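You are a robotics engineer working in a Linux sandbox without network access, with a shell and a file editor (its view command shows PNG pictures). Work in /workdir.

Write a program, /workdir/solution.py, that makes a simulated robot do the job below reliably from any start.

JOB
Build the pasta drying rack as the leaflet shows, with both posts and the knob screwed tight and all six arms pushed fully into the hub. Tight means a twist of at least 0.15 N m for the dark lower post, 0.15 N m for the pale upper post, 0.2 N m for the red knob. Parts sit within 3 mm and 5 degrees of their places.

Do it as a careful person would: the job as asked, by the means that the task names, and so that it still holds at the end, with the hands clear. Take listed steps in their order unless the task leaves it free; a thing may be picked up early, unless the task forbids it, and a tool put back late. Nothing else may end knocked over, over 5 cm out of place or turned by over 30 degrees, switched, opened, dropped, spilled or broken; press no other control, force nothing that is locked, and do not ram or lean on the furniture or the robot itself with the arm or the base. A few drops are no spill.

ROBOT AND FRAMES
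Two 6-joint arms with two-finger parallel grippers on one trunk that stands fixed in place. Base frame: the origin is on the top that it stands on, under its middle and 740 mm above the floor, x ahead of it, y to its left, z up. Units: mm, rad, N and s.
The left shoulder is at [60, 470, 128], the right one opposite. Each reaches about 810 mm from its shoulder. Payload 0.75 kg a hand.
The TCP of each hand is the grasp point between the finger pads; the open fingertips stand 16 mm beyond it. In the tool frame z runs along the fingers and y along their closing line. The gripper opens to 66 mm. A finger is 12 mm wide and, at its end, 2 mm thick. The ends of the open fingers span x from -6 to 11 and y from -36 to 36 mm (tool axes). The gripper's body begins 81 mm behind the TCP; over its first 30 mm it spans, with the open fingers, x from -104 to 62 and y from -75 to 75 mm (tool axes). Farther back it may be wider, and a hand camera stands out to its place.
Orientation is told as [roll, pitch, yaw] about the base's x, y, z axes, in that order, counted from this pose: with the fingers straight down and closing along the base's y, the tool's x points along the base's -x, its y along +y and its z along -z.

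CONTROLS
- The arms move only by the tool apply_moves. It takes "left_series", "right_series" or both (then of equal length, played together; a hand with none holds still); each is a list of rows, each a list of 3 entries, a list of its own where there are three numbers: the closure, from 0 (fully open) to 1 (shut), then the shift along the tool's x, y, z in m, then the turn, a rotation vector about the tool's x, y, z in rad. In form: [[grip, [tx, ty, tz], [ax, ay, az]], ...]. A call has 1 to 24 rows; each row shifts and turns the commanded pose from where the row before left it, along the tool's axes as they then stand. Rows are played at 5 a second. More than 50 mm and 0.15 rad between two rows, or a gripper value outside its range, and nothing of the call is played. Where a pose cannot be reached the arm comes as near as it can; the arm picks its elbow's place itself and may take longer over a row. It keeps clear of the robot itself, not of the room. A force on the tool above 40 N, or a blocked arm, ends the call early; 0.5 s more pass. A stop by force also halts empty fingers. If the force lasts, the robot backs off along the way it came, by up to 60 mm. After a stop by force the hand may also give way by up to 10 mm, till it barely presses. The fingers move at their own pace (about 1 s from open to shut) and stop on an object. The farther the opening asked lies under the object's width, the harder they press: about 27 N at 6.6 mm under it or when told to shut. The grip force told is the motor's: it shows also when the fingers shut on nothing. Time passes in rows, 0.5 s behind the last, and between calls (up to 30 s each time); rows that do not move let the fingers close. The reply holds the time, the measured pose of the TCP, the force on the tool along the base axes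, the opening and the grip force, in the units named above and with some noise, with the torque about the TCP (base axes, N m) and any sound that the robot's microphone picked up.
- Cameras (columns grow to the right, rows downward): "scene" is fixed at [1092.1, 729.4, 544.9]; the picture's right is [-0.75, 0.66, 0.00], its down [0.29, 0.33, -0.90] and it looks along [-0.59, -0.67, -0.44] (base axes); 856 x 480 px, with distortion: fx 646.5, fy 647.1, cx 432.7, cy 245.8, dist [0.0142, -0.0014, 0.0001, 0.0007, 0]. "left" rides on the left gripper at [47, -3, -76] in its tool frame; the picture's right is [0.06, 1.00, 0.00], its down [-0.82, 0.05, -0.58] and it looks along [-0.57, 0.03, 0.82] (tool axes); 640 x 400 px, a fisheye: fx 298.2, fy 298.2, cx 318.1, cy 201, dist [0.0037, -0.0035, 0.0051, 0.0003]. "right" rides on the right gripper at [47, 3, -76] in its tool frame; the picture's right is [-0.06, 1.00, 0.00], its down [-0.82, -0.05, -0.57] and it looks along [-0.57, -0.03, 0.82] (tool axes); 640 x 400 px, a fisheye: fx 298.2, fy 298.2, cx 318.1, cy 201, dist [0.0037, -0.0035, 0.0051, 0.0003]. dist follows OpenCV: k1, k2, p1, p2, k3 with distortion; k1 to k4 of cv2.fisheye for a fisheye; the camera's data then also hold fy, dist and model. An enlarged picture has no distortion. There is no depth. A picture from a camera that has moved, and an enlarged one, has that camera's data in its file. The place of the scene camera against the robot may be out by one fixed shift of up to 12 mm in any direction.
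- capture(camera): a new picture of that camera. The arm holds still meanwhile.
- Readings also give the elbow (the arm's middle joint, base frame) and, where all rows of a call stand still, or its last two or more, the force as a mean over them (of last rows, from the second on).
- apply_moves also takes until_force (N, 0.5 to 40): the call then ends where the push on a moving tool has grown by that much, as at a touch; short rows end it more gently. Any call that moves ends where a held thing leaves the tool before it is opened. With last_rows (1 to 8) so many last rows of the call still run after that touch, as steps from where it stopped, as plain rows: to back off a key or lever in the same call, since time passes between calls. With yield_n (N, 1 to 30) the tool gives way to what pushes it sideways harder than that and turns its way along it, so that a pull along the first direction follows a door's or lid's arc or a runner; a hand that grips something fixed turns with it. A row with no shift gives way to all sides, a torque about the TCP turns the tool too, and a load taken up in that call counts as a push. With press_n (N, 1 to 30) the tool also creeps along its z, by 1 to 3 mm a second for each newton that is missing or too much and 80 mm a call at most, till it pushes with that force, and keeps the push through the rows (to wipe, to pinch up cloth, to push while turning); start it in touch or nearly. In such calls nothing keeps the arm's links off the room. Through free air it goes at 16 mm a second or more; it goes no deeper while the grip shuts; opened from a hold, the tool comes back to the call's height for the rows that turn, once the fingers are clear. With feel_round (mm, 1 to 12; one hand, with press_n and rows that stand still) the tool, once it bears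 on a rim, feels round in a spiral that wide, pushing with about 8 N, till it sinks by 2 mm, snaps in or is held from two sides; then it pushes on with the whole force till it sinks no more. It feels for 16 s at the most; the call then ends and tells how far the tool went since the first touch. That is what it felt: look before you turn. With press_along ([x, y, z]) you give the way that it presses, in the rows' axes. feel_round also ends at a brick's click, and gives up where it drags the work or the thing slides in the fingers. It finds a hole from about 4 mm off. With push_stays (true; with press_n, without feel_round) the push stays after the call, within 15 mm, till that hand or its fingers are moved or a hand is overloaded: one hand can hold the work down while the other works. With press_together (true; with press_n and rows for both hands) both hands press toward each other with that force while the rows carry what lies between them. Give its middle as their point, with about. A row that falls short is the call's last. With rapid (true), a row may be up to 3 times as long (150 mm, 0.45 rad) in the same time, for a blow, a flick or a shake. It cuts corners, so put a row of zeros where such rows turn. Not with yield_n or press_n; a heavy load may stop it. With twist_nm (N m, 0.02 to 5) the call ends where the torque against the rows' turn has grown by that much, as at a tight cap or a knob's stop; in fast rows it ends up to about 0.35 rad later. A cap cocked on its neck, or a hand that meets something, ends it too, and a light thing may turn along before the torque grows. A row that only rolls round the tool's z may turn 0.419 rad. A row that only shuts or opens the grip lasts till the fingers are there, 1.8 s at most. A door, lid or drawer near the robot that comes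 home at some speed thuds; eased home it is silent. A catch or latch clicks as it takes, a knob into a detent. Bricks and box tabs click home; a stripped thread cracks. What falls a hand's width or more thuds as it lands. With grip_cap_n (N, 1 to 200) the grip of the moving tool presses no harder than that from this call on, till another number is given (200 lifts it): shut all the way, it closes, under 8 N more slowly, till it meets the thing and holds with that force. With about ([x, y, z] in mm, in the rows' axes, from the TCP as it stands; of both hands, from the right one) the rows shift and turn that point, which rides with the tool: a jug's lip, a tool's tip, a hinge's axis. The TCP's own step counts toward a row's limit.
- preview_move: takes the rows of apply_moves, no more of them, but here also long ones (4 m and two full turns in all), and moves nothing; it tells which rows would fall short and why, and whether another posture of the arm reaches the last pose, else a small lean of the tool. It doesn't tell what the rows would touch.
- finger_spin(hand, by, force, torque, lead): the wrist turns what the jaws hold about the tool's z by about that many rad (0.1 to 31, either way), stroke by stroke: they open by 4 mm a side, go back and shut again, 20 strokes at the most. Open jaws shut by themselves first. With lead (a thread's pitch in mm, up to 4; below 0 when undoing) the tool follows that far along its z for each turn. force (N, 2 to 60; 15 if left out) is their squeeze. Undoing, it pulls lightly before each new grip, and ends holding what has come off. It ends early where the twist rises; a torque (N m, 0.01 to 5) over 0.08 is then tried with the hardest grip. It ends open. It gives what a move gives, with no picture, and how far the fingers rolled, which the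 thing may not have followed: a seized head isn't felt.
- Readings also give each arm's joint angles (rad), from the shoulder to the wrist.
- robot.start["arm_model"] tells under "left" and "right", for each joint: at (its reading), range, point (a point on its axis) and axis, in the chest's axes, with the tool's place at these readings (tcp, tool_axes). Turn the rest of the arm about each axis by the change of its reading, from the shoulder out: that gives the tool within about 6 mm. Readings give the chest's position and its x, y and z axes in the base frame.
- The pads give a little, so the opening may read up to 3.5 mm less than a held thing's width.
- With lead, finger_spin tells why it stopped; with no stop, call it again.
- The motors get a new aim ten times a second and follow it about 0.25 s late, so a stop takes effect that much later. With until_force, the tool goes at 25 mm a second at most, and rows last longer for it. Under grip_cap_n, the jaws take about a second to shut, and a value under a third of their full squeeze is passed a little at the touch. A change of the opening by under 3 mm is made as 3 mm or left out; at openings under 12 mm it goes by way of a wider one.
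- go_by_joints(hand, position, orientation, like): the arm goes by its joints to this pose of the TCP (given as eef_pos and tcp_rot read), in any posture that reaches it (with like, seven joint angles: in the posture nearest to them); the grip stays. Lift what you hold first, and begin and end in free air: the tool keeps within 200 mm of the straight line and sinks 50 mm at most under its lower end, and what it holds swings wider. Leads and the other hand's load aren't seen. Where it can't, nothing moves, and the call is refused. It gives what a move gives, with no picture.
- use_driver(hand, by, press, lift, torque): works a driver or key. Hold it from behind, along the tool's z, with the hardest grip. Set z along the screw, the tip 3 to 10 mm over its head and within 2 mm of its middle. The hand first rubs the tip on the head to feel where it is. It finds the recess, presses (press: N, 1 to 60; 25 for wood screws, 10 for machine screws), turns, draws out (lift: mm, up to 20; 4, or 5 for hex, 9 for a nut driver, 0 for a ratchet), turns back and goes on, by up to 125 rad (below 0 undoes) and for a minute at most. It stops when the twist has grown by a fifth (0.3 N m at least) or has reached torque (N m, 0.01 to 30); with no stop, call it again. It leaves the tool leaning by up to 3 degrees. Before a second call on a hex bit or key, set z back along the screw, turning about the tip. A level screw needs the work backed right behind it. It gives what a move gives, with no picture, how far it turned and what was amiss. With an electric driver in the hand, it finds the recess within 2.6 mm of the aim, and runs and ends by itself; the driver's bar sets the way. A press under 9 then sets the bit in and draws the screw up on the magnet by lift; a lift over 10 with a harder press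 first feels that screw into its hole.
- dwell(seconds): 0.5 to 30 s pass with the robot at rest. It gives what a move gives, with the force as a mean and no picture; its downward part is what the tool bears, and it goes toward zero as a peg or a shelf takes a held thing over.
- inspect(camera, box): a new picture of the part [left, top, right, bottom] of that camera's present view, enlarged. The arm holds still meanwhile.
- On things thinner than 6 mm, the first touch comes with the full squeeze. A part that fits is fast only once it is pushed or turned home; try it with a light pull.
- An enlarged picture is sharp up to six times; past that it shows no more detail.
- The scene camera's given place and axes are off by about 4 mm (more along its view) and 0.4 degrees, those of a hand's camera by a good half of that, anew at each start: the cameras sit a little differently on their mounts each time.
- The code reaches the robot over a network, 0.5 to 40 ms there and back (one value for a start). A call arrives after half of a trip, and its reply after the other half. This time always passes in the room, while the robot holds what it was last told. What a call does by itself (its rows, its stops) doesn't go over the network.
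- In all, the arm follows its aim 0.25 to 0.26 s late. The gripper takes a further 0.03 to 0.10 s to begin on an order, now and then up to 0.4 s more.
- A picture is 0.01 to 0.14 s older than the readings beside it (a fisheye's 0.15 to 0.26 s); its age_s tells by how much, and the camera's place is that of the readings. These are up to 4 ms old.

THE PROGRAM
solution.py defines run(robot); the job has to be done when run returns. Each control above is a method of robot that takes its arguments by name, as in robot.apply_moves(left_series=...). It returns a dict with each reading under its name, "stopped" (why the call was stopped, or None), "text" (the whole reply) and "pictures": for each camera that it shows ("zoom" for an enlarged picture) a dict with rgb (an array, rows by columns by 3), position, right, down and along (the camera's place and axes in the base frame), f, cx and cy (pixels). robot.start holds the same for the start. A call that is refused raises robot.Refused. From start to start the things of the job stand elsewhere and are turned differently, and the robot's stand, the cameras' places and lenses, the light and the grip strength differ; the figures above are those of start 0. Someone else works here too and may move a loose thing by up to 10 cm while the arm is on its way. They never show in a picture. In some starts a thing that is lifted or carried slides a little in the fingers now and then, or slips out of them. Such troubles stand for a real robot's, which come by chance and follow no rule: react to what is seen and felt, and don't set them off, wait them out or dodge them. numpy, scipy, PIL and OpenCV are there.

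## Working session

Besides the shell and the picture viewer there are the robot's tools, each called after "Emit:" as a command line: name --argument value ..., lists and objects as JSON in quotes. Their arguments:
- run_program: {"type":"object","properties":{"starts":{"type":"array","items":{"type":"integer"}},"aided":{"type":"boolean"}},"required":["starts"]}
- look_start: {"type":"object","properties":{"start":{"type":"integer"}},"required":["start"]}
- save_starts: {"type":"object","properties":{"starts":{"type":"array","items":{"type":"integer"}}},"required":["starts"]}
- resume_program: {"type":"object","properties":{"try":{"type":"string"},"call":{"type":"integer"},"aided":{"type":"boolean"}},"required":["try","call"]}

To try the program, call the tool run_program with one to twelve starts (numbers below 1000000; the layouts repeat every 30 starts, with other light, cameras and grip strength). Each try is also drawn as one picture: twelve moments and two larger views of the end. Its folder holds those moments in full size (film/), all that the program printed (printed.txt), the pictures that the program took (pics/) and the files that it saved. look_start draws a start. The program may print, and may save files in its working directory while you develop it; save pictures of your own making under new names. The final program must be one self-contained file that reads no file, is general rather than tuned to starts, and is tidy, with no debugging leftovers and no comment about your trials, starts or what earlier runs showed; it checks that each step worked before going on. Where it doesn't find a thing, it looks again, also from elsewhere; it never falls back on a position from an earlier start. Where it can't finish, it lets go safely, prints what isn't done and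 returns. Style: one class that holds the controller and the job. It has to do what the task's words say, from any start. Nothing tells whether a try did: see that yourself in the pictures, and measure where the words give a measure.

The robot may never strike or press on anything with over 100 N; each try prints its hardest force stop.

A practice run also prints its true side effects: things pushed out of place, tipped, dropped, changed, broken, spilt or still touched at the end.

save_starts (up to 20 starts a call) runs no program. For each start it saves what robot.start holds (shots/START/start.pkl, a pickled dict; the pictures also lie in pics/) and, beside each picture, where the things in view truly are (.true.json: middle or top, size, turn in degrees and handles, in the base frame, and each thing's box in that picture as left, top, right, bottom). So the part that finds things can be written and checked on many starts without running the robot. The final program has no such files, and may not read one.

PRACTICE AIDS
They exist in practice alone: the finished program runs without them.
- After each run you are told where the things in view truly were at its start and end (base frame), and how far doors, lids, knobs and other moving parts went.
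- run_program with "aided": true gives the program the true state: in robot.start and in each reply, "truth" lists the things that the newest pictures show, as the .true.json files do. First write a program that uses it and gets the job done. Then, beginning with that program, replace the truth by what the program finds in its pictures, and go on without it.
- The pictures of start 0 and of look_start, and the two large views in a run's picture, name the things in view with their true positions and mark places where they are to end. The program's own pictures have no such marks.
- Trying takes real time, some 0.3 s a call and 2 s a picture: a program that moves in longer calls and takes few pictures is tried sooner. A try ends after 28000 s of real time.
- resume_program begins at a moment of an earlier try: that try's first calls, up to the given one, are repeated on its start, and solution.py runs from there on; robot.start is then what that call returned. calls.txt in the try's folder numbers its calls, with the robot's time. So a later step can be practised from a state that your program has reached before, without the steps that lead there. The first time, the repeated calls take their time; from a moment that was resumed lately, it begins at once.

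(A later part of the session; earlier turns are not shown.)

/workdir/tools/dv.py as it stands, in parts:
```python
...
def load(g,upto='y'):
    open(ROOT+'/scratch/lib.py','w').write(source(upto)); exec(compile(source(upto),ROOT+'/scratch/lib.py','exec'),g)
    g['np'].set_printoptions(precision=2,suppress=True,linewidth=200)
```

```bash
cd /workdir; cat src/n_handle.py src/p_rack.py
```

```text
    # ------------------------------------------------------------ taking and setting down

    def plan_grasp(self, arm, body, goals, way=15 * EZ):
        """The easiest free grasp of a part that also brings it to one of the goal poses, coming from that far beside
        it; or None."""
        poses, widths, costs = (np.array(column) for column in zip(*grasps(body)))
        tools = body.at @ poses
        costs = costs + np.max([joints_for(arm, t)[1] for t in (tools, backed(tools, 45), lifted(tools, 25))], axis=0)
        usable = np.flatnonzero(np.isfinite(costs))
        if not len(usable):
            return None
        ends = goals[None] @ poses[usable, None]
        later = np.maximum(joints_for(arm, ends)[1], joints_for(arm, pose(way) @ ends)[1])
        later[(ends[..., :3, 0] @ way < 0) & (body.kind == "arm")] = np.inf
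        total = costs[usable] + later.min(1)
        for i in np.argsort(total)[:min(250, np.isfinite(total).sum())]:
            g = usable[i]
            opening = self.free_opening(arm, body, tools[g], widths[g])
            if opening and self.free_goal(arm, ends[i], later[i], widths[g] + 14, [body], 4) is not None:
                return Record(arm=arm, pose=poses[g], width=widths[g], opening=opening, cost=total[i])
        return None

    def free_opening(self, arm, body, tool, width):
        """An opening with which the fingers can get to a grasp and close there without meeting anything, or None."""
        way, best = joints_for(arm, np.array([backed(tool, length) for length in (0, 8, 18, 30, 45)]))[0], None
        for gap in np.minimum(width + np.arange(0, 25, 6), FULL_OPENING):
            if self.clearances(arm, way[:1], gap, without=[body])[0] < 1.4:
                break
            if gap > width + 5 and self.clearances(arm, way, gap).min() > 1.4:
                best = gap
        return best if best and best >= min(width + 12, FULL_OPENING) else None

    def free_goal(self, arm, tools, costs, opening, without, most=40):
        """The index of the cheapest of the tool poses at which the hand is clear and can draw back, or None."""
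        for i in np.argsort(costs)[:min(most, np.isfinite(costs).sum())]:
            way = joints_for(arm, np.array([tools[i], backed(tools[i], 20)]))[0]
            if self.clearances(arm, way, opening, without=without).min() > 2.0:
                return i
        return None

    def near_view(self, arm, *bodies):
        return self.picture(arm.camera, np.vstack([apply(b.at, skin(b.kind)) for b in bodies]), 14.0)

    def far_view(self, *bodies):
        return self.picture(self.scene, np.vstack([apply(b.at, skin(b.kind)) for b in bodies]), 14.0)

    def unsettle(self, body, shift, turn_by):
        """Allows for a loose part having been shifted and turned on what it rests on."""
        lying = abs(body.at[2, 2]) < 0.9
        blur(body.links[-1], (shift, shift, 0.1), (0.1, 0.1, turn_by * (lying or body.kind == "hub")), about=middle(body))

    def grip(self, body, grasp):
        """Closes the fingers on a part; tells whether they hold it."""
        arm = grasp.arm
        arm.asked = grasp.opening
        self.travel(arm, self.solved(arm, backed(body.at @ grasp.pose, 45)))
        for gap, doubt in ((14, 4.0), (0, 1.0)):
            self.unsettle(body, doubt, doubt)
            if not self.sees(body, [self.near_view(arm, body)]):
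                self.unsettle(body, 5.0, 3.0)
                if not self.sees(body, [self.picture(arm.camera), self.far_view(body)]):
                    self.slide(arm, backed(arm.joints.at, 45 - 2 * gap))
                    return False
            self.slide(arm, backed(body.at @ grasp.pose, gap), 8.0, 1.2)
        self.set_fingers(arm, 0.0)
        if not grasp.width - 5 < arm.opening < grasp.width + 3:
            self.set_fingers(arm, grasp.opening)
            self.slide(arm, backed(arm.joints.at, 45))
            return False
        return True

    def attach(self, arm, body):
        """The closing fingers centre a part between them and turn its axis parallel to the pads."""
        hold, own = inv(arm.joints.at) @ body.at, body.links[-1]
        axis = hold[:3, 2]
        pinched = hold[:3, 3] - axis * (hold[:3, 3] @ axis)
        hold = shifted(turned(hold, swing(axis, unit(axis * [1, 0, 1])), pinched), -EY * pinched[1])
        reset(own, hold)
        blur(own, (1.2, 0.4, 1.2), (1.0, 2.0, 1.0), about=np.zeros(3))
        body.links, arm.load = [arm.joints, own], body
        self.place_parts()

    def holds(self, arm):
        return arm.load is not None and arm.opening > 5.0

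    def release(self, arm, opening, parent=None):
        """Opens the fingers; the part stays where it is, on its own or as a part of the parent."""
        body, own = arm.load, arm.load.links[-1]
        reset(own, body.at if parent is None else inv(parent.at) @ body.at)
        body.links, arm.load = [own] if parent is None else [*parent.links, own], None
        self.set_fingers(arm, opening)

    def look_at_load(self, arm, with_them=()):
        """Measures how a part sits in the fingers, in which it may have slid."""
        body = arm.load
        for shift, tilt in ((0.7, 1.0), (5.0, 8.0)):
            blur(body.links[-1], (shift, 0.1, shift), (0.2 * tilt, tilt, 0.2 * tilt), about=np.zeros(3))
            if with_them:
                blur(self.foot.links[0], (shift, shift, 0.05), (0.03, 0.03, 0))
            if self.sees(body, [self.near_view(arm, body), self.far_view(body)], with_them):
                return True
        return False

    def put_down(self, arm, goals, goal_costs):
        """Sets the load down at the handiest of the goal poses; tells whether it got there."""
        body, width = arm.load, arm.opening
        if not self.look_at_load(arm):
            return False
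        tools = goals @ inv(body.links[-1].at)
        costs = np.maximum(joints_for(arm, tools)[1], joints_for(arm, lifted(tools, 15))[1]) + goal_costs
        best = self.free_goal(arm, tools, costs, width + 14, [body])
        if best is None:
            raise RuntimeError(f"there is no free place for the {NAMES[body.kind]}")
        self.travel(arm, self.solved(arm, lifted(tools[best], 15)))
        if not self.look_at_load(arm):
            return False
        tool = goals[best] @ inv(body.links[-1].at)
        self.slide(arm, lifted(tool, 4), 5.0, 1.2)
        self.lower(arm, lifted(tool, -2.5))
        self.release(arm, width + 18)
        reset(body.links[-1], goals[best])
        self.unsettle(body, 3.0, 4.0)
        self.slide(arm, backed(arm.joints.at, 45), 8.0)
        return True

    def lower(self, arm, tool, stride=2.5, times=1):
        """Slides toward a pose against some resistance, harder each time, but learns nothing lasting from that."""
        lead = arm.lead
        for _ in range(times):
            self.slide(arm, tool, stride)
        arm.lead = lead

    # ------------------------------------------------------------ the place of the rack

    def site_cost(self, site):
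        """How awkward the work on a rack at this site would be."""
        costs = [ease_at(arm, site + np.outer(heights, EZ)) for arm, heights in ((self.left, (200, 290)), (self.right, (100, 300)))]
        spokes = [ease_at(arm, [site + EZ * 227 + heading(rad(a) * arm.side) * 115 for a in (10, 60)]) for arm in self.arms]
        return np.minimum(np.r_[costs, spokes], 25).sum() + 6 * np.exp(-self.foot_room(site) / 15)

    def foot_room(self, site):
        """The gap between a foot at this site and the nearest thing that is not part of the rack."""
        gaps = [tray_distance(apply(inv(b.at), site)) if b.kind == "tray" else distance(b, site + EZ * 12)
                for b in self.parts + self.fixtures if not any(b is own for own in self.rack)]
        return min(gaps + [700 - site[0]]) - SPAN["foot"][2]

    def best_sites(self):
        """Sites to which the foot has a free straight way, the best first, with what is gained by going there."""
        here = self.foot.at[:3, 3]
        room = min(self.foot_room(here) - 1, 10)
        sites = [site for site in np.mgrid[350:540:20, -120:121:20, 0:1].reshape(3, -1).T + EZ * here[2]
                 if min(self.foot_room(here + (site - here) * s) for s in np.linspace(0.1, 1, 10)) > room]
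        now = self.site_cost(here)
        return sorted(((now - self.site_cost(site), site) for site in sites), key=lambda pair: -pair[0])

    def place_foot(self):
        """Draws the foot by its stud to where both hands can work on the rack."""
        for _ in range(5):
            self.locate(self.foot)
            choices = [(gain, site) for gain, site in self.best_sites() if gain > 1.5]
            plans = (self.plan_drag(site) for _, site in choices[:8] + choices[8::6])
            plan = next((plan for plan in plans if plan is not None), None)
            if plan is None:
                return
            self.drag(*plan)

    def plan_drag(self, site):
        way = site - self.foot.at[:3, 3]
        options = [(arm, tool, cost) for arm in self.arms for tool, _, cost in grasps(self.foot)]
        totals = [cost + joints_for(arm, np.array([backed(self.foot.at @ tool, 45)] + [
            shifted(self.foot.at @ tool, way * s) for s in np.linspace(0, 1, 6)]))[1].max() for arm, tool, cost in options]
        for i in np.argsort(totals)[:min(40, np.isfinite(totals).sum())]:
            arm, tool = options[i][0], self.foot.at @ options[i][1]
            ends = [backed(end, length) for end in (tool, shifted(tool, way)) for length in (0, 20, 45)]
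            path = [shifted(tool, way * s) for s in np.linspace(0, 1, 8)]
            if (self.clearances(arm, joints_for(arm, np.array(ends[:3]))[0], 30).min() > 1.0
                    and self.clearances(arm, joints_for(arm, np.array(path + ends[3:]))[0], 30, without=self.rack).min() > 3):
                return Record(arm=arm, pose=options[i][1], width=8, opening=30), site
        return None

    def drag(self, grasp, site):
        arm, foot = grasp.arm, self.foot
        if self.grip(foot, grasp):
            start, way = arm.joints.at, site - foot.at[:3, 3]
            self.lower(arm, shifted(start, way), 8.0, 3)
            self.relax(arm)
            moved = (arm.joints.at - start)[:3, 3] * [1, 1, 0]
            self.set_fingers(arm, grasp.opening)
            reset(foot.links[0], shifted(foot.at, moved))
            blur(foot.links[0], (6, 6, 0.5), (0.15, 0.15, 0))
            self.place_parts()
            self.slide(arm, backed(lifted(arm.joints.at, 3), 40))
            self.sees(foot, [self.near_view(arm, foot), self.far_view(foot)])
        self.park(arm)

    # ------------------------------------------------------------ stacking and screwing

    def look_at_rack(self, arm, shift=1.5, with_them=()):
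        """Measures the rack's upper end anew, together with what is held over it."""
        stack = [b for b in self.rack if b.kind != "arm"][-3:]
        for doubt in (shift, 4 * shift + 5):
            blur(self.foot.links[0], (doubt, doubt, 0.05), (0.03, 0.03, 0))
            top = apply(stack[-1].at, [0, 0, SPAN[stack[-1].kind][1]])
            window = top + np.array([[x, y, z] for x in (-22, 22) for y in (-22, 22) for z in (-60, 35)])
            seen = self.look([*stack, *with_them], [self.picture(arm.camera, window), self.picture(self.scene, window)])
            if any(b is own for b in seen for own in stack):
                return seen
        return []

    def height_over_seat(self, body):
        return (inv(self.foot.at) @ body.at)[2, 3] - SEATS[body.kind][0]

    def set_on_stud(self, arm):
        """Lowers the load onto the rack's stud and lets go of it there; tells whether that was done."""
        body = arm.load
        seat, tip = SEATS[body.kind]
        rest, hold = seat + THREADS[body.kind], body.links[-1]
        goals = self.foot.at @ seat_poses(body.kind)
        tools = goals @ inv(hold.at)
        costs = np.maximum(joints_for(arm, tools)[1], joints_for(arm, lifted(tools, tip + 16 - rest))[1])
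        best = self.free_goal(arm, tools, costs, arm.opening + 14, [body])
        if best is None:
            return False
        axes = (inv(self.foot.at) @ goals[best])[:3, :3]

        def tool_at(height):
            return self.foot.at @ pose(EZ * height, axes) @ inv(hold.at)

        self.travel(arm, self.solved(arm, tool_at(tip + 16)))
        for _ in range(4):
            for height in (tip + 5, tip + 3):
                if not self.holds(arm) or not self.look_at_load(arm, self.rack):
                    return False
                self.slide(arm, tool_at(height), 5.0, 0.7, hold.at[:3, 3])
            say('hover', (inv(self.foot.at) @ body.at)[:3, 3], np.degrees(body.at[:2, 2]))
            self.lower(arm, tool_at(rest - 3))
            if not self.look_at_load(arm, self.rack):
                return False
            say('down', (inv(self.foot.at) @ body.at)[:3, 3], np.degrees(body.at[:2, 2]), arm.force)
            if self.height_over_seat(body) < rest - seat + min(2.5, (tip - rest) / 2):
                break
            self.slide(arm, lifted(arm.joints.at, tip + 8 - seat - self.height_over_seat(body)), 4.0)
        else:
            return False
        self.release(arm, arm.opening + 20, self.foot)
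        reset(hold, pose(EZ * rest, turn(swing(hold.at[:3, 2], EZ)) @ hold.at[:3, :3]))
        blur(hold, (0.3, 0.3, 1.5), (0.4, 0.4, 3 * (body.kind == "hub")))
        self.rack.append(body)
        self.place_parts()
        self.slide(arm, backed(arm.joints.at, 25), 8.0)
        return True

    def plan_stroke(self, body):
        """The arm and the tool poses, from the part's collar, of the best clockwise stroke."""
        height, width = COLLARS[body.kind]
        collar, options = pose(apply(body.at, EZ * height)), []
        for arm in self.arms:
            q, costs = joints_for(arm, collar @ CONES)
            for t, up in np.ndindex(costs.shape[:2]):
                usable = costs[t, up] < 5.5
                if usable.sum() > 4:
                    usable[usable] = self.clearances(arm, q[t, up, usable], width + 24, without=[body]) > 5
                joined = usable & np.roll(usable, 1) & (np.abs(q[t, up] - np.roll(q[t, up], 1, 0)).max(1) < 0.5)
                for first in np.flatnonzero(usable & ~joined):
                    steps = (first + np.arange(36)) % 36
                    steps = steps[:1 + np.argmin(np.r_[joined[steps[1:]], False])]
                    options.append(((len(steps) - 1) / (1 + TILTS[t] / 40), arm, CONES[t, up, steps]))
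        worth, arm, tools = max(options, key=lambda option: option[0], default=(0, None, None))
        if worth < 2:
            raise RuntimeError(f"no hand can turn the {NAMES[body.kind]}")
        return arm, tools

    def hold_foot(self, arm, beside):
        """Presses a fingertip on the foot, clear of the other arm's postures; tells whether a way was found."""
        places = [pose(self.foot.at[:3, 3] + heading(rad(a) * arm.side) * 52 + EZ * 25) for a in range(40, 181, 20)]
        tools = (np.array(places)[:, None] @ backed(CONES[2:].reshape(-1, 4, 4), 13)).reshape(-1, 4, 4)
        tilts = np.arccos(-tools[:, 2, 2])
        apart = norm((backed(tools, 110) - self.foot.at)[:, :2, 3], axis=1)
        costs = np.maximum(joints_for(arm, lifted(tools, -15))[1], joints_for(arm, lifted(tools, 25))[1])
        costs += tilts ** 2 + 8 * np.exp(-apart / 50)
        order = np.argsort(costs)[:np.isfinite(costs).sum()]
        for some in (order[first:first + 20] for first in range(0, len(order), 20)):
            room = np.min([self.clearances(arm, joints_for(arm, lifted(tools[some], z))[0], 0, None, [self.foot], beside)
                           for z in (0, 25)], axis=0)
            if room.max() > 11:
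                tool = tools[some[np.argmax(room > 11)]]
                self.set_fingers(arm, 0.0)
                self.travel(arm, self.solved(arm, lifted(tool, 22)))
                self.slide(arm, lifted(tool, 6), 8.0, 3.0)
                self.lower(arm, lifted(tool, -16), 5.0)
                return True
        return False

    def turn_once(self, arm, tools, opening):
        """Grips at the first of the tool poses, goes through the others, lets go and returns."""
        if norm((arm.joints.at - tools[0])[:3, 3]) > 2.2:
            self.slide(arm, tools[0], 6.0, 2.2)
        lead, arm.asked = arm.lead, 0.0
        self.glide([(arm, list(self.solved(arm, tools[1:])))], 13.0)
        say('  end', arm.joints.at[:3, 3] - tools[-1][:3, 3], 'T', arm.torque, 'F', arm.force, arm.opening)
        arm.lead, arm.asked = lead, opening
        self.glide([(arm, list(self.solved(arm, tools[::-1])))], 20.0)

    def screw_tight(self, body):
        """Turns a part, stroke by stroke, till it goes down no more and the fingers have slipped on it."""
        height, width = COLLARS[body.kind]
        arm, stroke = self.plan_stroke(body)
        say('stroke', arm.name, len(stroke), np.degrees(np.arccos(-stroke[0][2, 2])))

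        def tools():
            return pose(apply(body.at, EZ * height)) @ stroke

        self.park(arm.other)
        arm.asked = width + 24
        self.travel(arm, self.solved(arm, backed(tools()[0], 12)))
        held = self.hold_foot(arm.other, self.solved(arm, tools())[::2])
        say('held', held, arm.other.force, arm.other.joints.at[:3, 3])
        self.look_at_rack(arm)
        advance, gap, futile = PITCH * (len(stroke) - 1) / 36, THREADS[body.kind], 0
        for _ in range(int(THREADS[body.kind] / advance) + 8):
            count = int(np.clip((gap - 1) / advance, 1, 3)) if held else 1
            for _ in range(count):
                self.turn_once(arm, tools(), width + 24)
            blur(body.links[-1], (0.1, 0.1, 2.0), (0.1, 0.1, 0))
            self.look_at_rack(arm)
            gap, before = self.height_over_seat(body), gap
            say('gap', count, gap, self.foot.at[:3, 3], body.links[-1].at[:2, 3], np.degrees(body.links[-1].at[:2, 2]))
            futile = futile + 1 if gap < 1.5 and before - gap < 0.5 * advance * count else 0
            if futile == 2:
                break
        else:
            raise RuntimeError(f"the {NAMES[body.kind]} does not go down its thread")
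        if held:
            self.slide(arm.other, lifted(arm.other.joints.at, 25), 6.0)
            self.park(arm.other)
        self.park(arm)

    def locate(self, body):
        self.unsettle(body, 3.0, 3.0)
        self.sees(body, [self.far_view(body)])

    def fetch(self, body, goals, way=15 * EZ, arms=None):
        plans = [self.plan_grasp(arm, body, goals, way) for arm in arms or self.arms]
        grasp = min((plan for plan in plans if plan), key=lambda plan: plan.cost)
        say('grasp', grasp.arm.name, grasp.cost, grasp.width, grasp.opening, np.degrees(np.arccos(-grasp.pose[2, 2])), inv(grasp.pose)[:3, 3], (body.at @ grasp.pose)[2, :3])
        if arms is None:
            self.park(grasp.arm.other)
        if not self.grip(body, grasp):
            raise RuntimeError('no grip')
        self.attach(grasp.arm, body)
        self.slide(grasp.arm, lifted(grasp.arm.joints.at, 25), 5.0)
        self.look_at_load(grasp.arm)
        return grasp.arm
```

```bash
cd /workdir; cat src/b_shapes.py | sed -n 1,243p
```

```text
# ---------------------------------------------------------------- the parts' shapes

def stud(base, top):
    return [(3.8, base, "steel"), (3.8, top - 1.0, "steel"), (3.0, top, "steel"), (0, top, "steel")]


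def lathe(material, points, tip=()):
    return [(r, z, material) for r, z in points] + list(tip)


# Turned profiles (radius, height, material of the stretch that ends there), bottom to top.
PROFILES = {
    "foot": lathe("marble", [(0, 3), (80, 3), (80, 21.5), (77.5, 24), (3.8, 24)], stud(24, 37)[1:]),
    "dark": lathe("dark", [(0, 0), (17, 0), (17, 15), (14.5, 23), (14.5, 88), (16, 94), (16, 100), (3.8, 100)],
                  stud(100, 113)[1:]),
    "pale": lathe("pale", [(0, 0), (13.5, 0), (13.5, 15), (12, 22), (12, 82), (15, 88), (15, 90), (6, 90), (6, 123),
                           (4.5, 124.5), (3.8, 124.5)], stud(124.5, 137)[1:]),
    "knob": lathe("red", [(0, 0), (12, 0), (12, 14), (17, 18), (17, 28), (12, 33), (0, 33)]),
    "hub": lathe("dark", [(30, 26), (15, 26), (15, 36), (6.5, 36), (6.5, 30)]),
    "arm": lathe("pale", [(0, -70), (4.9, -70), (6, -68.8), (6, 68.8), (4.9, 70), (0, 70)]),
}
HUB_FLAT, HUB_SIDE, HOLE_Z, HOLE_MOUTH, HOLE_BORE = 30.0, 26.0, 13.0, 7.8, 6.2
HOLES = np.array([heading(rad(60 * k)) for k in range(6)])
TRAY_HALF, TRAY_CORNER, TRAY_RIM, TRAY_FLOOR = np.array([140.0, 110.0]), 16.0, 13.2, 5.0
SPAN = {"foot": (0, 37, 80), "dark": (0, 113, 17), "pale": (0, 137, 15), "knob": (0, 33, 17), "hub": (0, 36, 35),
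        "arm": (-70, 70, 6), "tray": (0, TRAY_RIM, 175), "finger": (0, 16, 12), "leaflet": (0, 265, 250)}
THICKNESS = {"foot": 15, "dark": 8, "pale": 6, "knob": 8, "hub": 8, "arm": 4, "tray": 15, "finger": 3, "leaflet": 5}
ROUGHNESS = {"tray": 2.0, "leaflet": 2.5, "foot": 0.3}
NAMES = {"foot": "foot", "dark": "lower post", "pale": "upper post", "hub": "hub", "knob": "knob", "arm": "wooden arm"}
CRADLES_X, CRADLE_Z = (-4, 46, 96), 23.0
LEAFLET_HALF, LEAFLET_DEPTH, LEAFLET_LENGTH, LEAFLET_EDGE = 211.0, 193.0, 302.0, np.array([0, 0, 5.0])
LEAFLET_UP, LEAFLET_OUT = np.array([-0.5, 0, 0.866]), np.array([0.866, 0, 0.5])
# Cylinders (radius, bottom, top) that together enclose each part.
CYLINDERS = {"foot": [(80, 0, 24), (4, 24, 37)], "dark": [(17, 0, 23), (14.5, 23, 88), (16, 88, 100), (4, 100, 113)],
             "pale": [(13.5, 0, 22), (12, 22, 82), (15, 82, 90), (6, 90, 137)], "knob": [(12, 0, 15), (17, 15, 33)],
             "hub": [(34.6, 0, 26), (15, 26, 36)], "arm": [(6, -70, 70)]}
COLOUR_OF = {"foot": "marble", "dark": "dark", "pale": "pale", "knob": "red", "hub": "dark", "arm": "pale",
             "tray": "blue", "finger": "black", "leaflet": "marble"}
# The corners of a fingertip as its own camera sees them, with y counted from the pad.
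FINGERTIP = np.array([(12.9, 8.9, -2.7), (9.6, 1.2, 14.25), (9.35, 0.0, 14.8), (-0.4, 0.0, 14.55), (-6.3, 1.3, -2.7)])


def part(kind, *links):
    return Record(kind=kind, links=list(links), at=chained(links))


def middle(body):
    low, high, _ = SPAN[body.kind]
    return apply(body.at, [0, 0, (low + high) / 2])


def bound(kind):
    low, high, radius = SPAN[kind]
    return float(np.hypot((high - low) / 2, radius))


def tray_distance(p):
    d = np.abs(p[..., :2]) - TRAY_HALF + TRAY_CORNER
    return norm(np.maximum(d, 0), axis=-1) + np.minimum(d.max(-1), 0) - TRAY_CORNER


def cylinder_distance(p, radius, low, high):
    d = np.stack([np.hypot(p[..., 0], p[..., 1]) - radius, np.abs(p[..., 2] - (low + high) / 2) - (high - low) / 2], -1)
    return norm(np.maximum(d, 0), axis=-1) + np.minimum(d.max(-1), 0)


def distance(body, points):
    """How far the points lie outside a body, in mm."""
    p = apply(inv(body.at), points)
    x, y, z = np.moveaxis(p, -1, 0)
    if body.kind == "leaflet":
        d = np.stack([(p - LEAFLET_EDGE) @ LEAFLET_OUT, np.abs(y) - LEAFLET_HALF, z - SPAN["leaflet"][1],
                      -x - LEAFLET_DEPTH], -1)
        return norm(np.maximum(d, 0), axis=-1) + np.minimum(d.max(-1), 0)
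    if body.kind == "tray":
        edge = tray_distance(p)
        rim = np.hypot(edge + 2, np.maximum(z + 2 - TRAY_RIM, 0)) - 2
        cradles = np.stack([np.abs((np.clip(x, -28, 120) + 29) % 50 - 25) + np.abs(x - np.clip(x, -28, 120)) - 10,
                            np.abs(np.abs(y) - 45) - 4, z - CRADLE_Z], -1)
        peg = cylinder_distance(p - [-90, 55 * np.sign(body.at[1, 3]), 0], 3.5, 0, 20)
        return np.min([rim, np.maximum(edge, z - TRAY_FLOOR), norm(np.maximum(cradles, 0), axis=-1), peg], axis=0)
    return np.min([cylinder_distance(p, *piece) for piece in CYLINDERS[body.kind]], axis=0)


def skin(kind):
    """Points all over a part, in its own frame."""
    around = np.array([heading(rad(30 * k)) for k in range(12)])
    return np.vstack([around[::1 if radius > 10 else 3] * radius + EZ * z for radius, low, high in CYLINDERS[kind]
                      for z in np.linspace(low, high, int((high - low) / 14) + 2)])


def inside(kind, p, depth):
    """Which points (in the part's own frame) lie that deep within it."""
    z = p[..., 2]
    low, high, _ = SPAN[kind]
    within = (z > low + depth) & (z < high - depth)
    if kind == "tray":
        return within & (tray_distance(p) < -depth) & ((z < TRAY_FLOOR - depth) | (tray_distance(p) > depth - 4))
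    r = np.hypot(p[..., 0], p[..., 1])
    if kind == "hub":
        flat = np.abs(p @ HOLES[:3].T).max(-1)
        return within & (r > 6.5 + depth) & (((flat < HUB_FLAT - depth) & (z < HUB_SIDE - depth)) | (r < 15 - depth))
    radii, heights = np.array([row[:2] for row in PROFILES[kind][1:-1]]).T
    heights = heights + 1e-4 * np.arange(len(heights))
    return within & (r < np.minimum(np.interp(z - depth, heights, radii), np.interp(z + depth, heights, radii)) - depth)


def line_points(a, b, outward, step):
    n = max(1, int(norm(b - a) / step))
    s = (np.arange(n) + 0.5) / n
    return a + s[:, None] * (b - a), np.tile(unit(b - a), (n, 1)), np.tile(outward, (n, 1))


def ring(radius, step):
    n = int(np.clip(2 * np.pi * radius / step, 10, 160))
    a = (np.arange(n) + 0.5) * 2 * np.pi / n
    return np.column_stack([np.cos(a), np.sin(a), 0 * a]), np.column_stack([-np.sin(a), np.cos(a), 0 * a])


def lathe_outline(profile, eye, step):
    rz = np.array([row[:2] for row in profile], float)
    along = unit(np.diff(rz, axis=0))
    normal = np.column_stack([along[:, 1], -along[:, 0]])
    reach, bearing = np.hypot(eye[0], eye[1]), azimuth(eye)
    for i, (nr, nz) in enumerate(normal):
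        if nr < 0.3 or norm(rz[i + 1] - rz[i]) < 2.5:
            continue
        c = (nr * rz[i, 0] - nz * (eye[2] - rz[i, 1])) / (nr * reach + 1e-9)
        for side in (-1, 1) if abs(c) < 1 else ():
            e = heading(bearing + side * np.arccos(c))
            ends = [e * r + EZ * z for r, z in rz[i:i + 2]]
            yield *line_points(*ends, e * nr + EZ * nz, step), True, profile[i + 1][2]
    for i in range(1, len(rz) - 1):
        bend = along[i - 1, 0] * along[i, 1] - along[i - 1, 1] * along[i, 0]
        if rz[i, 0] < 2 or bend <= 0:
            continue
        e, tangent = ring(rz[i, 0], step)
        p = e * rz[i, 0] + EZ * rz[i, 1]
        faces = [e * nr + EZ * nz for nr, nz in normal[i - 1:i + 1]]
        front = [(face * unit(eye - p)).sum(1) for face in faces]
        rim = (front[0] > 0) != (front[1] > 0)
        crease = (np.minimum(*front) > 0.12) & (bend > 0.5)
        for keep, is_rim in ((rim, True), (crease, False)):
            yield p[keep], tangent[keep], (faces[0] + faces[1])[keep], is_rim, profile[i][2]


def hub_outline(eye, step):
    corners = [heading(rad(60 * k - 30)) * HUB_FLAT / np.cos(rad(30)) for k in range(7)]
    front = HOLES @ eye > HUB_FLAT
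    top = EZ * HUB_SIDE
    for k in range(6):
        a, b, out = corners[k], corners[k + 1], HOLES[k]
        edges = [(a, b, out - EZ, eye[2] < 0), (a + top, b + top, out + EZ, eye[2] > HUB_SIDE),
                 (a, a + top, out + HOLES[k - 1], front[k - 1])]
        for start, end, outward, other in edges:
            if front[k] or other:
                yield *line_points(start, end, outward, step), bool(front[k] != other), "dark"
        centre = out * HUB_FLAT + EZ * HOLE_Z
        if unit(eye - centre) @ out > 0.3:
            e, tangent = ring(HOLE_MOUTH, step * 0.7)
            axes = frame(out, EZ)
            yield centre + e @ axes.T * HOLE_MOUTH, tangent @ axes.T, e @ axes.T, False, "dark"


def tray_outline(eye, step):
    """On the far sides the round rim shows against the table, on the near sides the foot of the wall."""
    bead = 2.0
    inner = TRAY_HALF - TRAY_CORNER
    points, outward = [], []
    for k in range(4):
        centre = np.append(inner * [(1, 1), (-1, 1), (-1, -1), (1, -1)][k], 0)
        following = np.append(inner * [(-1, 1), (-1, -1), (1, -1), (1, 1)][k], 0)
        for a in (22, 45, 68):
            outward.append(heading(rad(90 * k + a)))
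            points.append(centre)
        side = line_points(centre, following, heading(rad(90 * k + 90)), step * 1.5)
        points += list(side[0])
        outward += list(side[2])
    outward = np.array(outward)
    p = np.array(points) + outward * (TRAY_CORNER - bead) + EZ * (TRAY_RIM - bead)
    tangent = np.cross(EZ, outward)
    normal = unit(np.cross(tangent, eye - p))
    normal *= np.sign((normal * outward).sum(1))[:, None]
    near = normal[:, 2:] < -0.15
    yield np.where(near, p * [1, 1, 0] + outward * 1.3 + EZ * 1.5, p + normal * (bead + 0.4)), tangent, normal, True, "blue"


def leaflet_outline(step):
    corners = [LEAFLET_EDGE + EY * LEAFLET_HALF * side + LEAFLET_UP * LEAFLET_LENGTH * top
               for side, top in ((-1, 0), (1, 0), (1, 1), (-1, 1))]
    for k, outward in enumerate((-LEAFLET_UP, EY, LEAFLET_UP, -EY)):
        yield *line_points(corners[k], corners[(k + 1) % 4], outward, step), True, "marble"


def finger_outline(step):
    for a, b, outward in zip(FINGERTIP, FINGERTIP[1:], (EX, EZ, EZ - EY, -EX - EY)):
        yield *line_points(a, b, outward, step), True, "black"


def outline(kind, eye, step):
    """Points, tangents and outward directions of the edges that show from eye, all in the part's frame."""
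    if kind == "tray":
        pieces = list(tray_outline(eye, step))
    elif kind == "leaflet":
        pieces = list(leaflet_outline(step))
    elif kind == "finger":
        pieces = list(finger_outline(step))
    else:
        pieces = list(lathe_outline(PROFILES[kind], eye, step))
        if kind == "hub":
            pieces += list(hub_outline(eye, step))
    counts = [len(piece[0]) for piece in pieces]
    return Record(point=np.vstack([piece[0] for piece in pieces]), tangent=np.vstack([piece[1] for piece in pieces]),
                  outward=np.vstack([piece[2] for piece in pieces]),
                  rim=np.repeat([piece[3] for piece in pieces], counts),
                  material=np.repeat([piece[4] for piece in pieces], counts))


def hidden(points, eye, bodies):
    """Which points one of the bodies hides from eye."""
    ray, length = unit(eye - points), norm(eye - points, axis=1)
    result = np.zeros(len(points), bool)
    for body in bodies:
        if body.kind == "leaflet":
            far, near = (apply(inv(body.at), p) - LEAFLET_EDGE for p in (points, eye))
            crossing = far + (near - far) * ((far @ LEAFLET_OUT) / ((far - near) @ LEAFLET_OUT))[:, None]
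            result |= ((far @ LEAFLET_OUT * np.sign(near @ LEAFLET_OUT) < -2) & (np.abs(crossing[:, 1]) < LEAFLET_HALF)
                       & (np.abs(crossing @ LEAFLET_UP - LEAFLET_LENGTH / 2) < LEAFLET_LENGTH / 2))
            continue
        centre, radius = middle(body), bound(body.kind) + 1
        nearest = ((centre - points) * ray).sum(1)
        half = np.sqrt(np.maximum(radius ** 2 - ((centre - points) ** 2).sum(1) + nearest ** 2, 0))
        start, end = np.maximum(nearest - half, 0.8), np.minimum(nearest + half, length)
        test = (end > start) & ~result
        if body.kind in ("tray", "finger") or not test.any():
            continue
        s = np.linspace(0, 1, 48) ** 1.5
        depth = start[test, None] + (end - start)[test, None] * s
        samples = apply(inv(body.at), points[test, None] + ray[test, None] * depth[..., None])
        result[test] = inside(body.kind, samples, 0.25).any(1)
    return result
```

```bash
cd /workdir; grep -E "before|\] in |push|eased|released" runs/023_start0/log.txt | head -32 | cut -c1-170; cat runs/023_start0/printed.txt | head -c 600; sed -n 1,125p src/d_fit.py
```

```text
[395] before True hub [444.3   3.7 219.2] yaw 86.8 tip [-0.5  0.8 -3.4] hold [-11.    4.4] ang [0.  0.1] F 0.3 op 8.90 27.80
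[398] in True hub [444.5   3.8 219.3] yaw 86.8 tip [-0.3  0.2  6.1] hold [-11.    4.4] ang [0.1 0.6] F 0.0 op 8.90 27.80
[401] push 2 True hub [444.7   3.8 219.3] yaw 87.4 tip [0.1 0.3 6.7] hold [-11.4   4.4] ang [-0.7  0.9] F 2.2 op 8.90 27.80
[404] push 4 True hub [445.1   4.1 219.4] yaw 87.3 tip [-0.   0.3  7.2] hold [-11.8   4.7] ang [-1.  1.] F 4.6 op 8.50 27.80
[407] push 7 True hub [444.8   4.1 219.5] yaw 87.9 tip [-0.1  0.3  7.7] hold [-12.1   4.9] ang [-2.   1.1] F 7.9 op 8.90 27.40
[410] push 10 True hub [445.1   4.2 219.6] yaw 88.2 tip [-0.1  0.4  8.5] hold [-12.6   4.9] ang [-2.4  1. ] F 10.5 op 8.90 27.40
[413] push 13 True hub [445.    4.1 219.6] yaw 90.7 tip [-0.1  0.4 10. ] hold [-12.3   4.6] ang [-5.6  0.7] F 12.7 op 8.90 27.00
[416] push 16 True hub [444.4   3.6 219.8] yaw 91.7 tip [0.4 0.4 9.8] hold [-11.9   4.5] ang [-6.6  0.3] F 16.9 op 8.50 27.00
[419] push 19 True hub [443.5   3.1 219.8] yaw 93.2 tip [0.6 0.1 9.4] hold [-9.5  3.3] ang [-7.5  0.6] F 15.9 op 8.50 27.00
[422] push 22 True hub [443.8   4.3 219.5] yaw 95.7 tip [ 2.7 -1.4 21.2] hold [-11.5   2.8] ang [-7.9  3.3] F 15.5 op 7.80 27.00
[425] push 25 True hub [444.2   5.3 219.6] yaw 96.9 tip [ 5.6 -3.9 38. ] hold [-11.9   1.8] ang [-8.2  5. ] F 15.5 op 7.80 27.00
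[428] push 28 True hub [443.1   6.  219.5] yaw 97.4 tip [ 7.8 -5.2 56.6] hold [-12.5   1.4] ang [-8.1  4.5] F 16.6 op 7.80 27.00
[431] push 31 True hub [440.3   3.4 219.9] yaw 96.9 tip [10.9 -6.9 72.2] hold [-11.4   0.9] ang [-8.5  4.7] F 18.6 op 7.80 24.10
[435] eased True hub [445.2  -0.5 219.9] yaw 97.9 tip [ 9.  -7.3 72.8] hold [-10.7   0.3] ang [-9.9  5.7] F -0.2 op 7.40 24.10
[443] released [10.79 -7.17 71.57] 5.43 [([448.0, 86.0, 239.0], 87.0, 14, [225.0, 252.0])] [([446.0, -5.0, 237.0], -147.0, 0, [219.0, 256.0])]
[491] before True hub [444.3   0.  219.5] yaw -90.6 tip [ 0.2  0.4 -3.4] hold [-11.7   4.3] ang [0.  0.2] F 1.3 op 8.50 28.90
[494] in True hub [444.5   0.5 219.6] yaw -90.8 tip [-0.5  0.2  4.8] hold [-12.    4.3] ang [0.3 0.3] F 2.5 op 8.50 28.90
[497] push 2 True hub [444.2   0.1 219.6] yaw -90.5 tip [-0.4  0.1  7.3] hold [-12.1   4.5] ang [-0.3  0.9] F 1.0 op 8.50 28.90
[500] push 4 True hub [444.1   0.3 219.7] yaw -90.7 tip [-0.5 -0.4 11.4] hold [-12.4   4.5] ang [-0.1  0.6] F 2.3 op 8.50 28.90
[503] push 7 True hub [443.8  -0.5 219.8] yaw -91.3 tip [-0.5 -0.4 19.6] hold [-12.4   4.8] ang [-0.1  1.3] F 1.9 op 8.50 28.90
[506] push 10 True hub [444.8   0.5 219.8] yaw -90.8 tip [ 0.8 -0.  18.9] hold [-11.2   3.8] ang [0.4 0. ] F 9.0 op 8.50 28.90
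[509] push 13 True hub [444.6   0.6 219.9] yaw -90.9 tip [ 0.5 -0.4 20.1] hold [-11.4   3.7] ang [ 1.  -0.3] F 11.1 op 8.50 28.90
[512] push 16 True hub [444.6   0.7 220.1] yaw -90.9 tip [ 0.4 -0.5 20.3] hold [-10.7   3. ] ang [ 1.  -0.4] F 14.9 op 8.10 28.90
[515] push 19 True hub [444.2   0.3 220.2] yaw -90.9 tip [ 0.2 -0.7 24. ] hold [-11.4   2.5] ang [0.6 0.4] F 14.8 op 8.10 28.90
[518] push 22 True hub [444.5   0.9 220.1] yaw -93.5 tip [-0.6 -0.7 30.2] hold [-12.9   1.4] ang [0.4 1.6] F 16.6 op 7.80 28.50
[521] push 25 True hub [443.2   1.1 220. ] yaw -96.1 tip [-2.1 -0.5 41.6] hold [-14.    1.3] ang [2.1 3. ] F 16.8 op 7.40 27.80
[526] push 28 False hub [439.8   2.5 219.8] yaw -96.2 tip [-3.5 -0.3 48.3] hold [-6.4 -2.3] ang [3.1 3. ] F 14.6 op 7.40 25.90
[529] push 31 True hub [437.8   2.7 219.6] yaw -94.8 tip [-3.8  1.7 63.6] hold [-4.5 -3.2] ang [2.7 0.1] F 17.7 op 7.40 24.10
[533] eased True hub [441.3   7.  219.5] yaw -90.1 tip [ 5.6 -3.2 58.4] hold [-2.9 -3.3] ang [-2.7  6.8] F -1.2 op 7.80 1.50
[541] released [ 1.78  6.39 57.89] 2.74 [([450.0, 96.0, 232.0], 86.0, 13, [224.0, 241.0]), ([447.0, -84.0, 234.0], 90.0, 33, [222.0, 245.0])] [([446.0, 5.0, 240.0], -148.
[590] before True hub [452.2   1.9 219.9] yaw 162.4 tip [ 2.9 -0.1 -5.9] hold [-13.5   5.5] ang [ 1.  -0.6] F 0.2 op 8.90 43.70
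[593] in True hub [454.2   0.8 220.1] yaw 161.3 tip [ 3.   0.5 -2.6] hold [-12.9   5.3] ang [ 1.3 -1. ] F 4.8 op 8.90 43.70

# ---------------------------------------------------------------- what is known, and how surely

def make_belief():
    """A Kalman filter over links. A link is a pose (six unknowns, along its own axes) or an arm (twelve: a lasting
    and a wandering error of each joint's reading). Cameras and parts are placed by chains of links."""
    return Record(links=[], covariance=np.zeros((0, 0)))


def link(at, belief=None, arm=None):
    item = Record(at=at.copy(), belief=belief, arm=arm, errors=np.zeros(12))
    if belief is not None:
        first, size = len(belief.covariance), 12 if arm else 6
        item.index = slice(first, first + size)
        belief.links.append(item)
        belief.covariance = np.pad(belief.covariance, (0, size))
    return item


def chained(links):
    t = np.eye(4)
    for item in links:
        t = t @ item.at
    return t


def blur(item, shift, tilt, axes=np.eye(3), about=None):
    """Makes a link less sure by a shift (mm) and a tilt (degrees); axes and about are in the link's parent frame."""
    r = item.at[:3, :3].T @ axes
    lever = np.zeros(3) if about is None else -apply(inv(item.at), about)
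    turns = r * rad(tilt)
    factor = np.block([[r * shift, np.cross(turns.T, lever).T], [np.zeros((3, 3)), turns]])
    item.belief.covariance[item.index, item.index] += factor @ factor.T


def reset(item, at):
    """Gives a link a new pose, and drops all that was known of it."""
    item.at = at.copy()
    item.belief.covariance[item.index] = 0
    item.belief.covariance[:, item.index] = 0


def place_tool(item):
    item.at = forward(item.arm, item.arm.q + item.errors[:6] + item.errors[6:])


def let_wander(item, keep):
    """Keeps only that share of what was known about an arm's wandering errors."""
    part, covariance = slice(item.index.start + 6, item.index.stop), item.belief.covariance
    item.errors[6:] *= keep
    covariance[part] *= keep
    covariance[:, part] *= keep
    covariance[part, part] += np.diag((1 - keep ** 2) * JOINT_WANDER ** 2)
    place_tool(item)


def snapshot(belief):
    return [(item.at.copy(), item.errors.copy()) for item in belief.links], belief.covariance.copy()


def restore(belief, state, drift=None):
    """Sets the belief back to a snapshot, or to that far from it."""
    belief.covariance = state[1].copy()
    for item, (at, errors) in zip(belief.links, state[0]):
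        d = np.zeros(12) if drift is None else drift[item.index]
        if item.arm:
            item.errors = errors + d
            place_tool(item)
        else:
            item.at = at @ pose(d[:3], turn(d[3:6]))


def sensitivity(belief, links, points, directions):
    """How far points that ride on a chain of links move along the directions, for each unknown."""
    rows, t = np.zeros((len(points), len(belief.covariance))), np.eye(4)
    for item in links:
        t = t @ item.at
        if item.belief is belief:
            twist = np.hstack([directions, np.cross(points - t[:3, 3], directions)])
            if item.arm:
                rows[:, item.index] = np.tile(twist @ jacobian(item.arm, item.arm.q + item.errors[:6]), 2)
            else:
                rows[:, item.index] = (twist.reshape(-1, 2, 3) @ t[:3, :3]).reshape(-1, 6)
    return rows


def spread(belief, links, others, point, directions=np.eye(3)):
    """The largest standard deviation (mm) of a point on one chain of links against another chain."""
    points = np.tile(point, (len(directions), 1))
    rows = sensitivity(belief, links, points, directions) - sensitivity(belief, others, points, directions)
    return float(np.sqrt(max(np.linalg.eigvalsh(rows @ belief.covariance @ rows.T)[-1], 0.0)))


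# ---------------------------------------------------------------- fitting outlines to pictures

def visible_outline(view, body, bodies, spacing=5.0):
    camera = chained(view.links)
    eye = camera[:3, 3]
    if unit(middle(body) - eye) @ camera[:3, 2] < 0.1:
        return None
    scale = view.focal[0] / max(norm(middle(body) - eye), 40.0)
    edge = outline(body.kind, apply(inv(body.at), eye), max(spacing / scale, bound(body.kind) / 45))
    world = apply(body.at, edge.point)
    pixel = project(view, camera, world)
    keep = in_picture(view, pixel, 4) & (unit(world - eye) @ camera[:3, 2] > 0.3)
    keep[keep] = ~hidden(world[keep], eye, bodies)
    if keep.sum() < 6:
        return None
    world, pixel = world[keep], pixel[keep]
    along, out = (project(view, camera, world + 0.05 * d[keep] @ body.at[:3, :3].T) - pixel
                  for d in (edge.tangent, edge.outward))
    along = unit(along)
    normal = np.column_stack([along[:, 1], -along[:, 0]])
    normal *= np.where((normal * out).sum(1) < 0, -1, 1)[:, None]
    beside = world + unit(edge.outward[keep]) @ body.at[:3, :3].T * 1.2
    backed = hidden(eye + (beside - eye) * 3, eye, [b for b in bodies if COLOUR_OF[b.kind] == COLOUR_OF[body.kind]])
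    return Record(view=view, body=body, point=edge.point[keep], pixel=pixel, along=along, normal=normal, scale=scale,
                  rim=edge.rim[keep] & ~backed, material=edge.material[keep], share=keep.mean())


def material_chance(view, materials, pixels):
    result = np.full(pixels.shape[:-1], 0.5, np.float32)
    for name in set(materials) - {"steel"}:
        result[materials == name] = sample(view.chance[name], pixels[materials == name])
    return result
```

```bash
cd /workdir; for d in runs/014_start* runs/005_start*; do echo $d $(stat -c %y $d/log.pkl | cut -c12-19) $(tail -1 $d/log.txt 2>/dev/null) $(tail -1 $d/calls.txt | cut -c1-40); done; python3 - <<'E'
import pickle,numpy as np
s=pickle.load(open('shots/0/start.pkl','rb'))
print(np.round(s['arm_model']['left']['range'],2).tolist())
E
grep -E "stroke|gap|real|CHECK" runs/021_start0/log.txt | cut -c1-110; cat exp/e17.py; cat tools/fake.py; nproc
```

```text
runs/014_start0 03:01:26 [30] real 49.42 30 42.1 s apply_moves
runs/014_start10 03:01:23 [30] real 46.76 30 41.1 s apply_moves
runs/014_start13 03:01:05 [30] real 47.78 30 40.9 s apply_moves
runs/014_start16 03:01:05 [30] real 48.49 30 44.6 s apply_moves
runs/014_start18 03:01:05 [30] real 48.78 30 44.0 s apply_moves
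runs/014_start4 03:01:06 [30] real 48.86 30 42.0 s apply_moves
runs/014_start5 03:01:23 [30] real 47.55 30 41.1 s apply_moves
runs/014_start8 03:01:19 [30] real 47.14 30 41.0 s apply_moves
runs/005_start0 02:05:07 113 139.8 s capture
runs/005_start1 02:05:10 113 138.8 s capture
runs/005_start7 02:05:01 112 127.6 s capture
[[-3.05, 3.05], [-1.82, 1.22], [0.0, 0.0], [0.03, 3.11], [-3.05, 3.05], [-1.83, 2.2], [-3.05, 3.05]]
[275] CHECKPOINT pale_set 275
[275] stroke left 11 40.00
[297] gap 3 4.63 [443.38   2.17  -0.59] [-0.01  0.06] [0.08 0.27]
[308] gap 3 3.76 [444.52   2.26  -0.58] [-0.01  0.06] [0.15 0.31]
[320] gap 3 2.82 [444.82   2.39  -0.58] [-0.01  0.06] [0.17 0.33]
[335] gap 3 1.91 [445.11   2.54  -0.57] [-0.    0.06] [0.21 0.35]
[344] gap 2 1.04 [444.72   2.2   -0.57] [-0.01  0.06] [0.19 0.37]
[349] gap 1 1.16 [445.1    2.53  -0.57] [-0.    0.06] [0.22 0.33]
[354] gap 1 1.01 [444.9    2.18  -0.57] [-0.01  0.06] [0.22 0.35]
[361] CHECKPOINT pale 361
[406] CHECKPOINT hub_set 406
[464] CHECKPOINT knob_set 464
[464] stroke left 12 56.00
[489] gap 3 7.58 [445.6    3.3   -0.29] [0.29 0.11] [-0.34 -0.13]
[507] gap 3 6.43 [445.85   3.94  -0.27] [0.33 0.16] [-0.36 -0.13]
[522] gap 3 5.24 [446.23   4.23  -0.2 ] [0.3  0.19] [-0.26 -0.15]
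[538] gap 3 4.10 [446.32   4.16  -0.19] [0.28 0.23] [-0.31 -0.12]
[557] gap 3 2.96 [446.51   4.1   -0.18] [0.32 0.35] [-0.28 -0.09]
[571] gap 3 1.92 [446.58   4.35  -0.16] [0.42 0.48] [-0.26 -0.06]
[581] gap 2 1.38 [446.91   4.22  -0.18] [0.49 0.55] [-0.24  0.  ]
[587] gap 1 1.52 [446.13   4.5   -0.19] [0.51 0.61] [-0.13  0.04]
[595] gap 1 1.36 [446.1    4.77  -0.18] [0.48 0.6 ] [-0.03  0.08]
[601] gap 1 1.42 [446.2    5.27  -0.17] [0.47 0.59] [-0.02  0.11]
[608] CHECKPOINT knob 608
[608] real 1141.00
OVERLAY=True
def stack(c):
    for b in (c.pale,c.hub,c.knob):
        c.locate(b); a=c.fetch(b,c.foot.at@seat_poses(b.kind)); ok=c.set_on_stud(a); say(ok); say(tt(c,b.kind),tt(c,'foot')); checkpoint(c,b.kind+'_set')
        if not ok: raise RuntimeError('not set')
        if b is not c.hub: c.screw_tight(b); say(tt(c,b.kind),tt(c,'hub'),tt(c,'foot')); checkpoint(c,b.kind)
        else: c.park(a)
def main(robot):
    c=resumed(robot,'/workdir/runs/017_start0/state_dark.pkl')
    stack(c)
# offline builder with true bodies (no robot)
import pickle,json
class FakeRobot:
    def __init__(s,n): s.start=pickle.load(open(f'/workdir/shots/{n}/start.pkl','rb'))
LEAF={8:(300,18,-1),9:(271,-73,4),10:(289,-55,6),11:(300,103,5),17:(309,26,2)}
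def fake(n):
    c=RackBuilder(FakeRobot(n)); T=alltruth(n)
    for b in truth_bodies(T): c.add_body(b.kind,b.at,0,0)
    for t in T:
        if 'leaflet' in t['name']:
            R=turn(EZ*rad(wrap(t['yaw']-90,180))); c.add_body('leaflet',pose(np.r_[t['centre'][:2],0]+R[:,0]*96.5,R),0,0)
    if n in LEAF and not any(b.kind=='leaflet' for b in c.fixtures): c.add_body('leaflet',pose([*LEAF[n][:2],0],turn(EZ*rad(LEAF[n][2]))),0,0)
    for side in (1,-1):
        D=sorted([b for b in c.parts if b.kind=='arm' and b.at[1,3]*side>0],key=lambda b:b.at[0,3])
        if len(D)==3 and not any(b.kind=='tray' and b.at[1,3]*side>0 for b in c.fixtures):
            x=unit((D[2].at-D[0].at)[:3,3]*[1,1,0]); c.add_body('tray',pose(D[1].at[:3,3]*[1,1,0]-46*x,frame(EZ,x)),0,0)
    for k in ('foot','dark','hub','knob','pale','leaflet'):
        for b in c.parts+c.fixtures:
            if b.kind==k: setattr(c,k,b)
    c.trays=[b for b in c.fixtures if b.kind=='tray']; c.dowels=[b for b in c.parts if b.kind=='arm']
    for a in c.arms: a.q=c.home(a); place_tool(a.joints); a.leaflet=c.leaflet
    return c,T
def get(c,kind): return [b for b in c.parts+c.fixtures if b.kind==kind][0]
def topview(c,extra=(),size=0.42):
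    im=np.full((int(800*size),int(1300*size),3),255,'u1'); f=lambda p:(int((650-p[1])*size),int((800-p[0])*size))
    for a in c.arms: cv2.circle(im,f(a.shoulder),int(50*size),(0,0,0),1); cv2.circle(im,f(a.shoulder),int(485*size),(200,200,200),1)
    for b in c.fixtures:
        P=np.array([(-140,-110,0),(140,-110,0),(140,110,0),(-140,110,0)]) if b.kind=='tray' else np.array([(0,-210,0),(0,210,0),(-193,210,0),(-193,-210,0)])
        cv2.polylines(im,[np.array([f(p) for p in apply(b.at,P)])],True,(200,100,0) if b.kind=='tray' else (0,150,0),1)
    for b in c.parts:
        if b.kind=='arm': cv2.line(im,f(apply(b.at,[0,0,-70])),f(apply(b.at,[0,0,70])),(0,150,220),2)
        else: cv2.circle(im,f(b.at[:3,3]),int(SPAN[b.kind][2]*size),(0,0,200),1)
    for p,col in extra: cv2.circle(im,f(p),2,col,-1)
    return im
2
```

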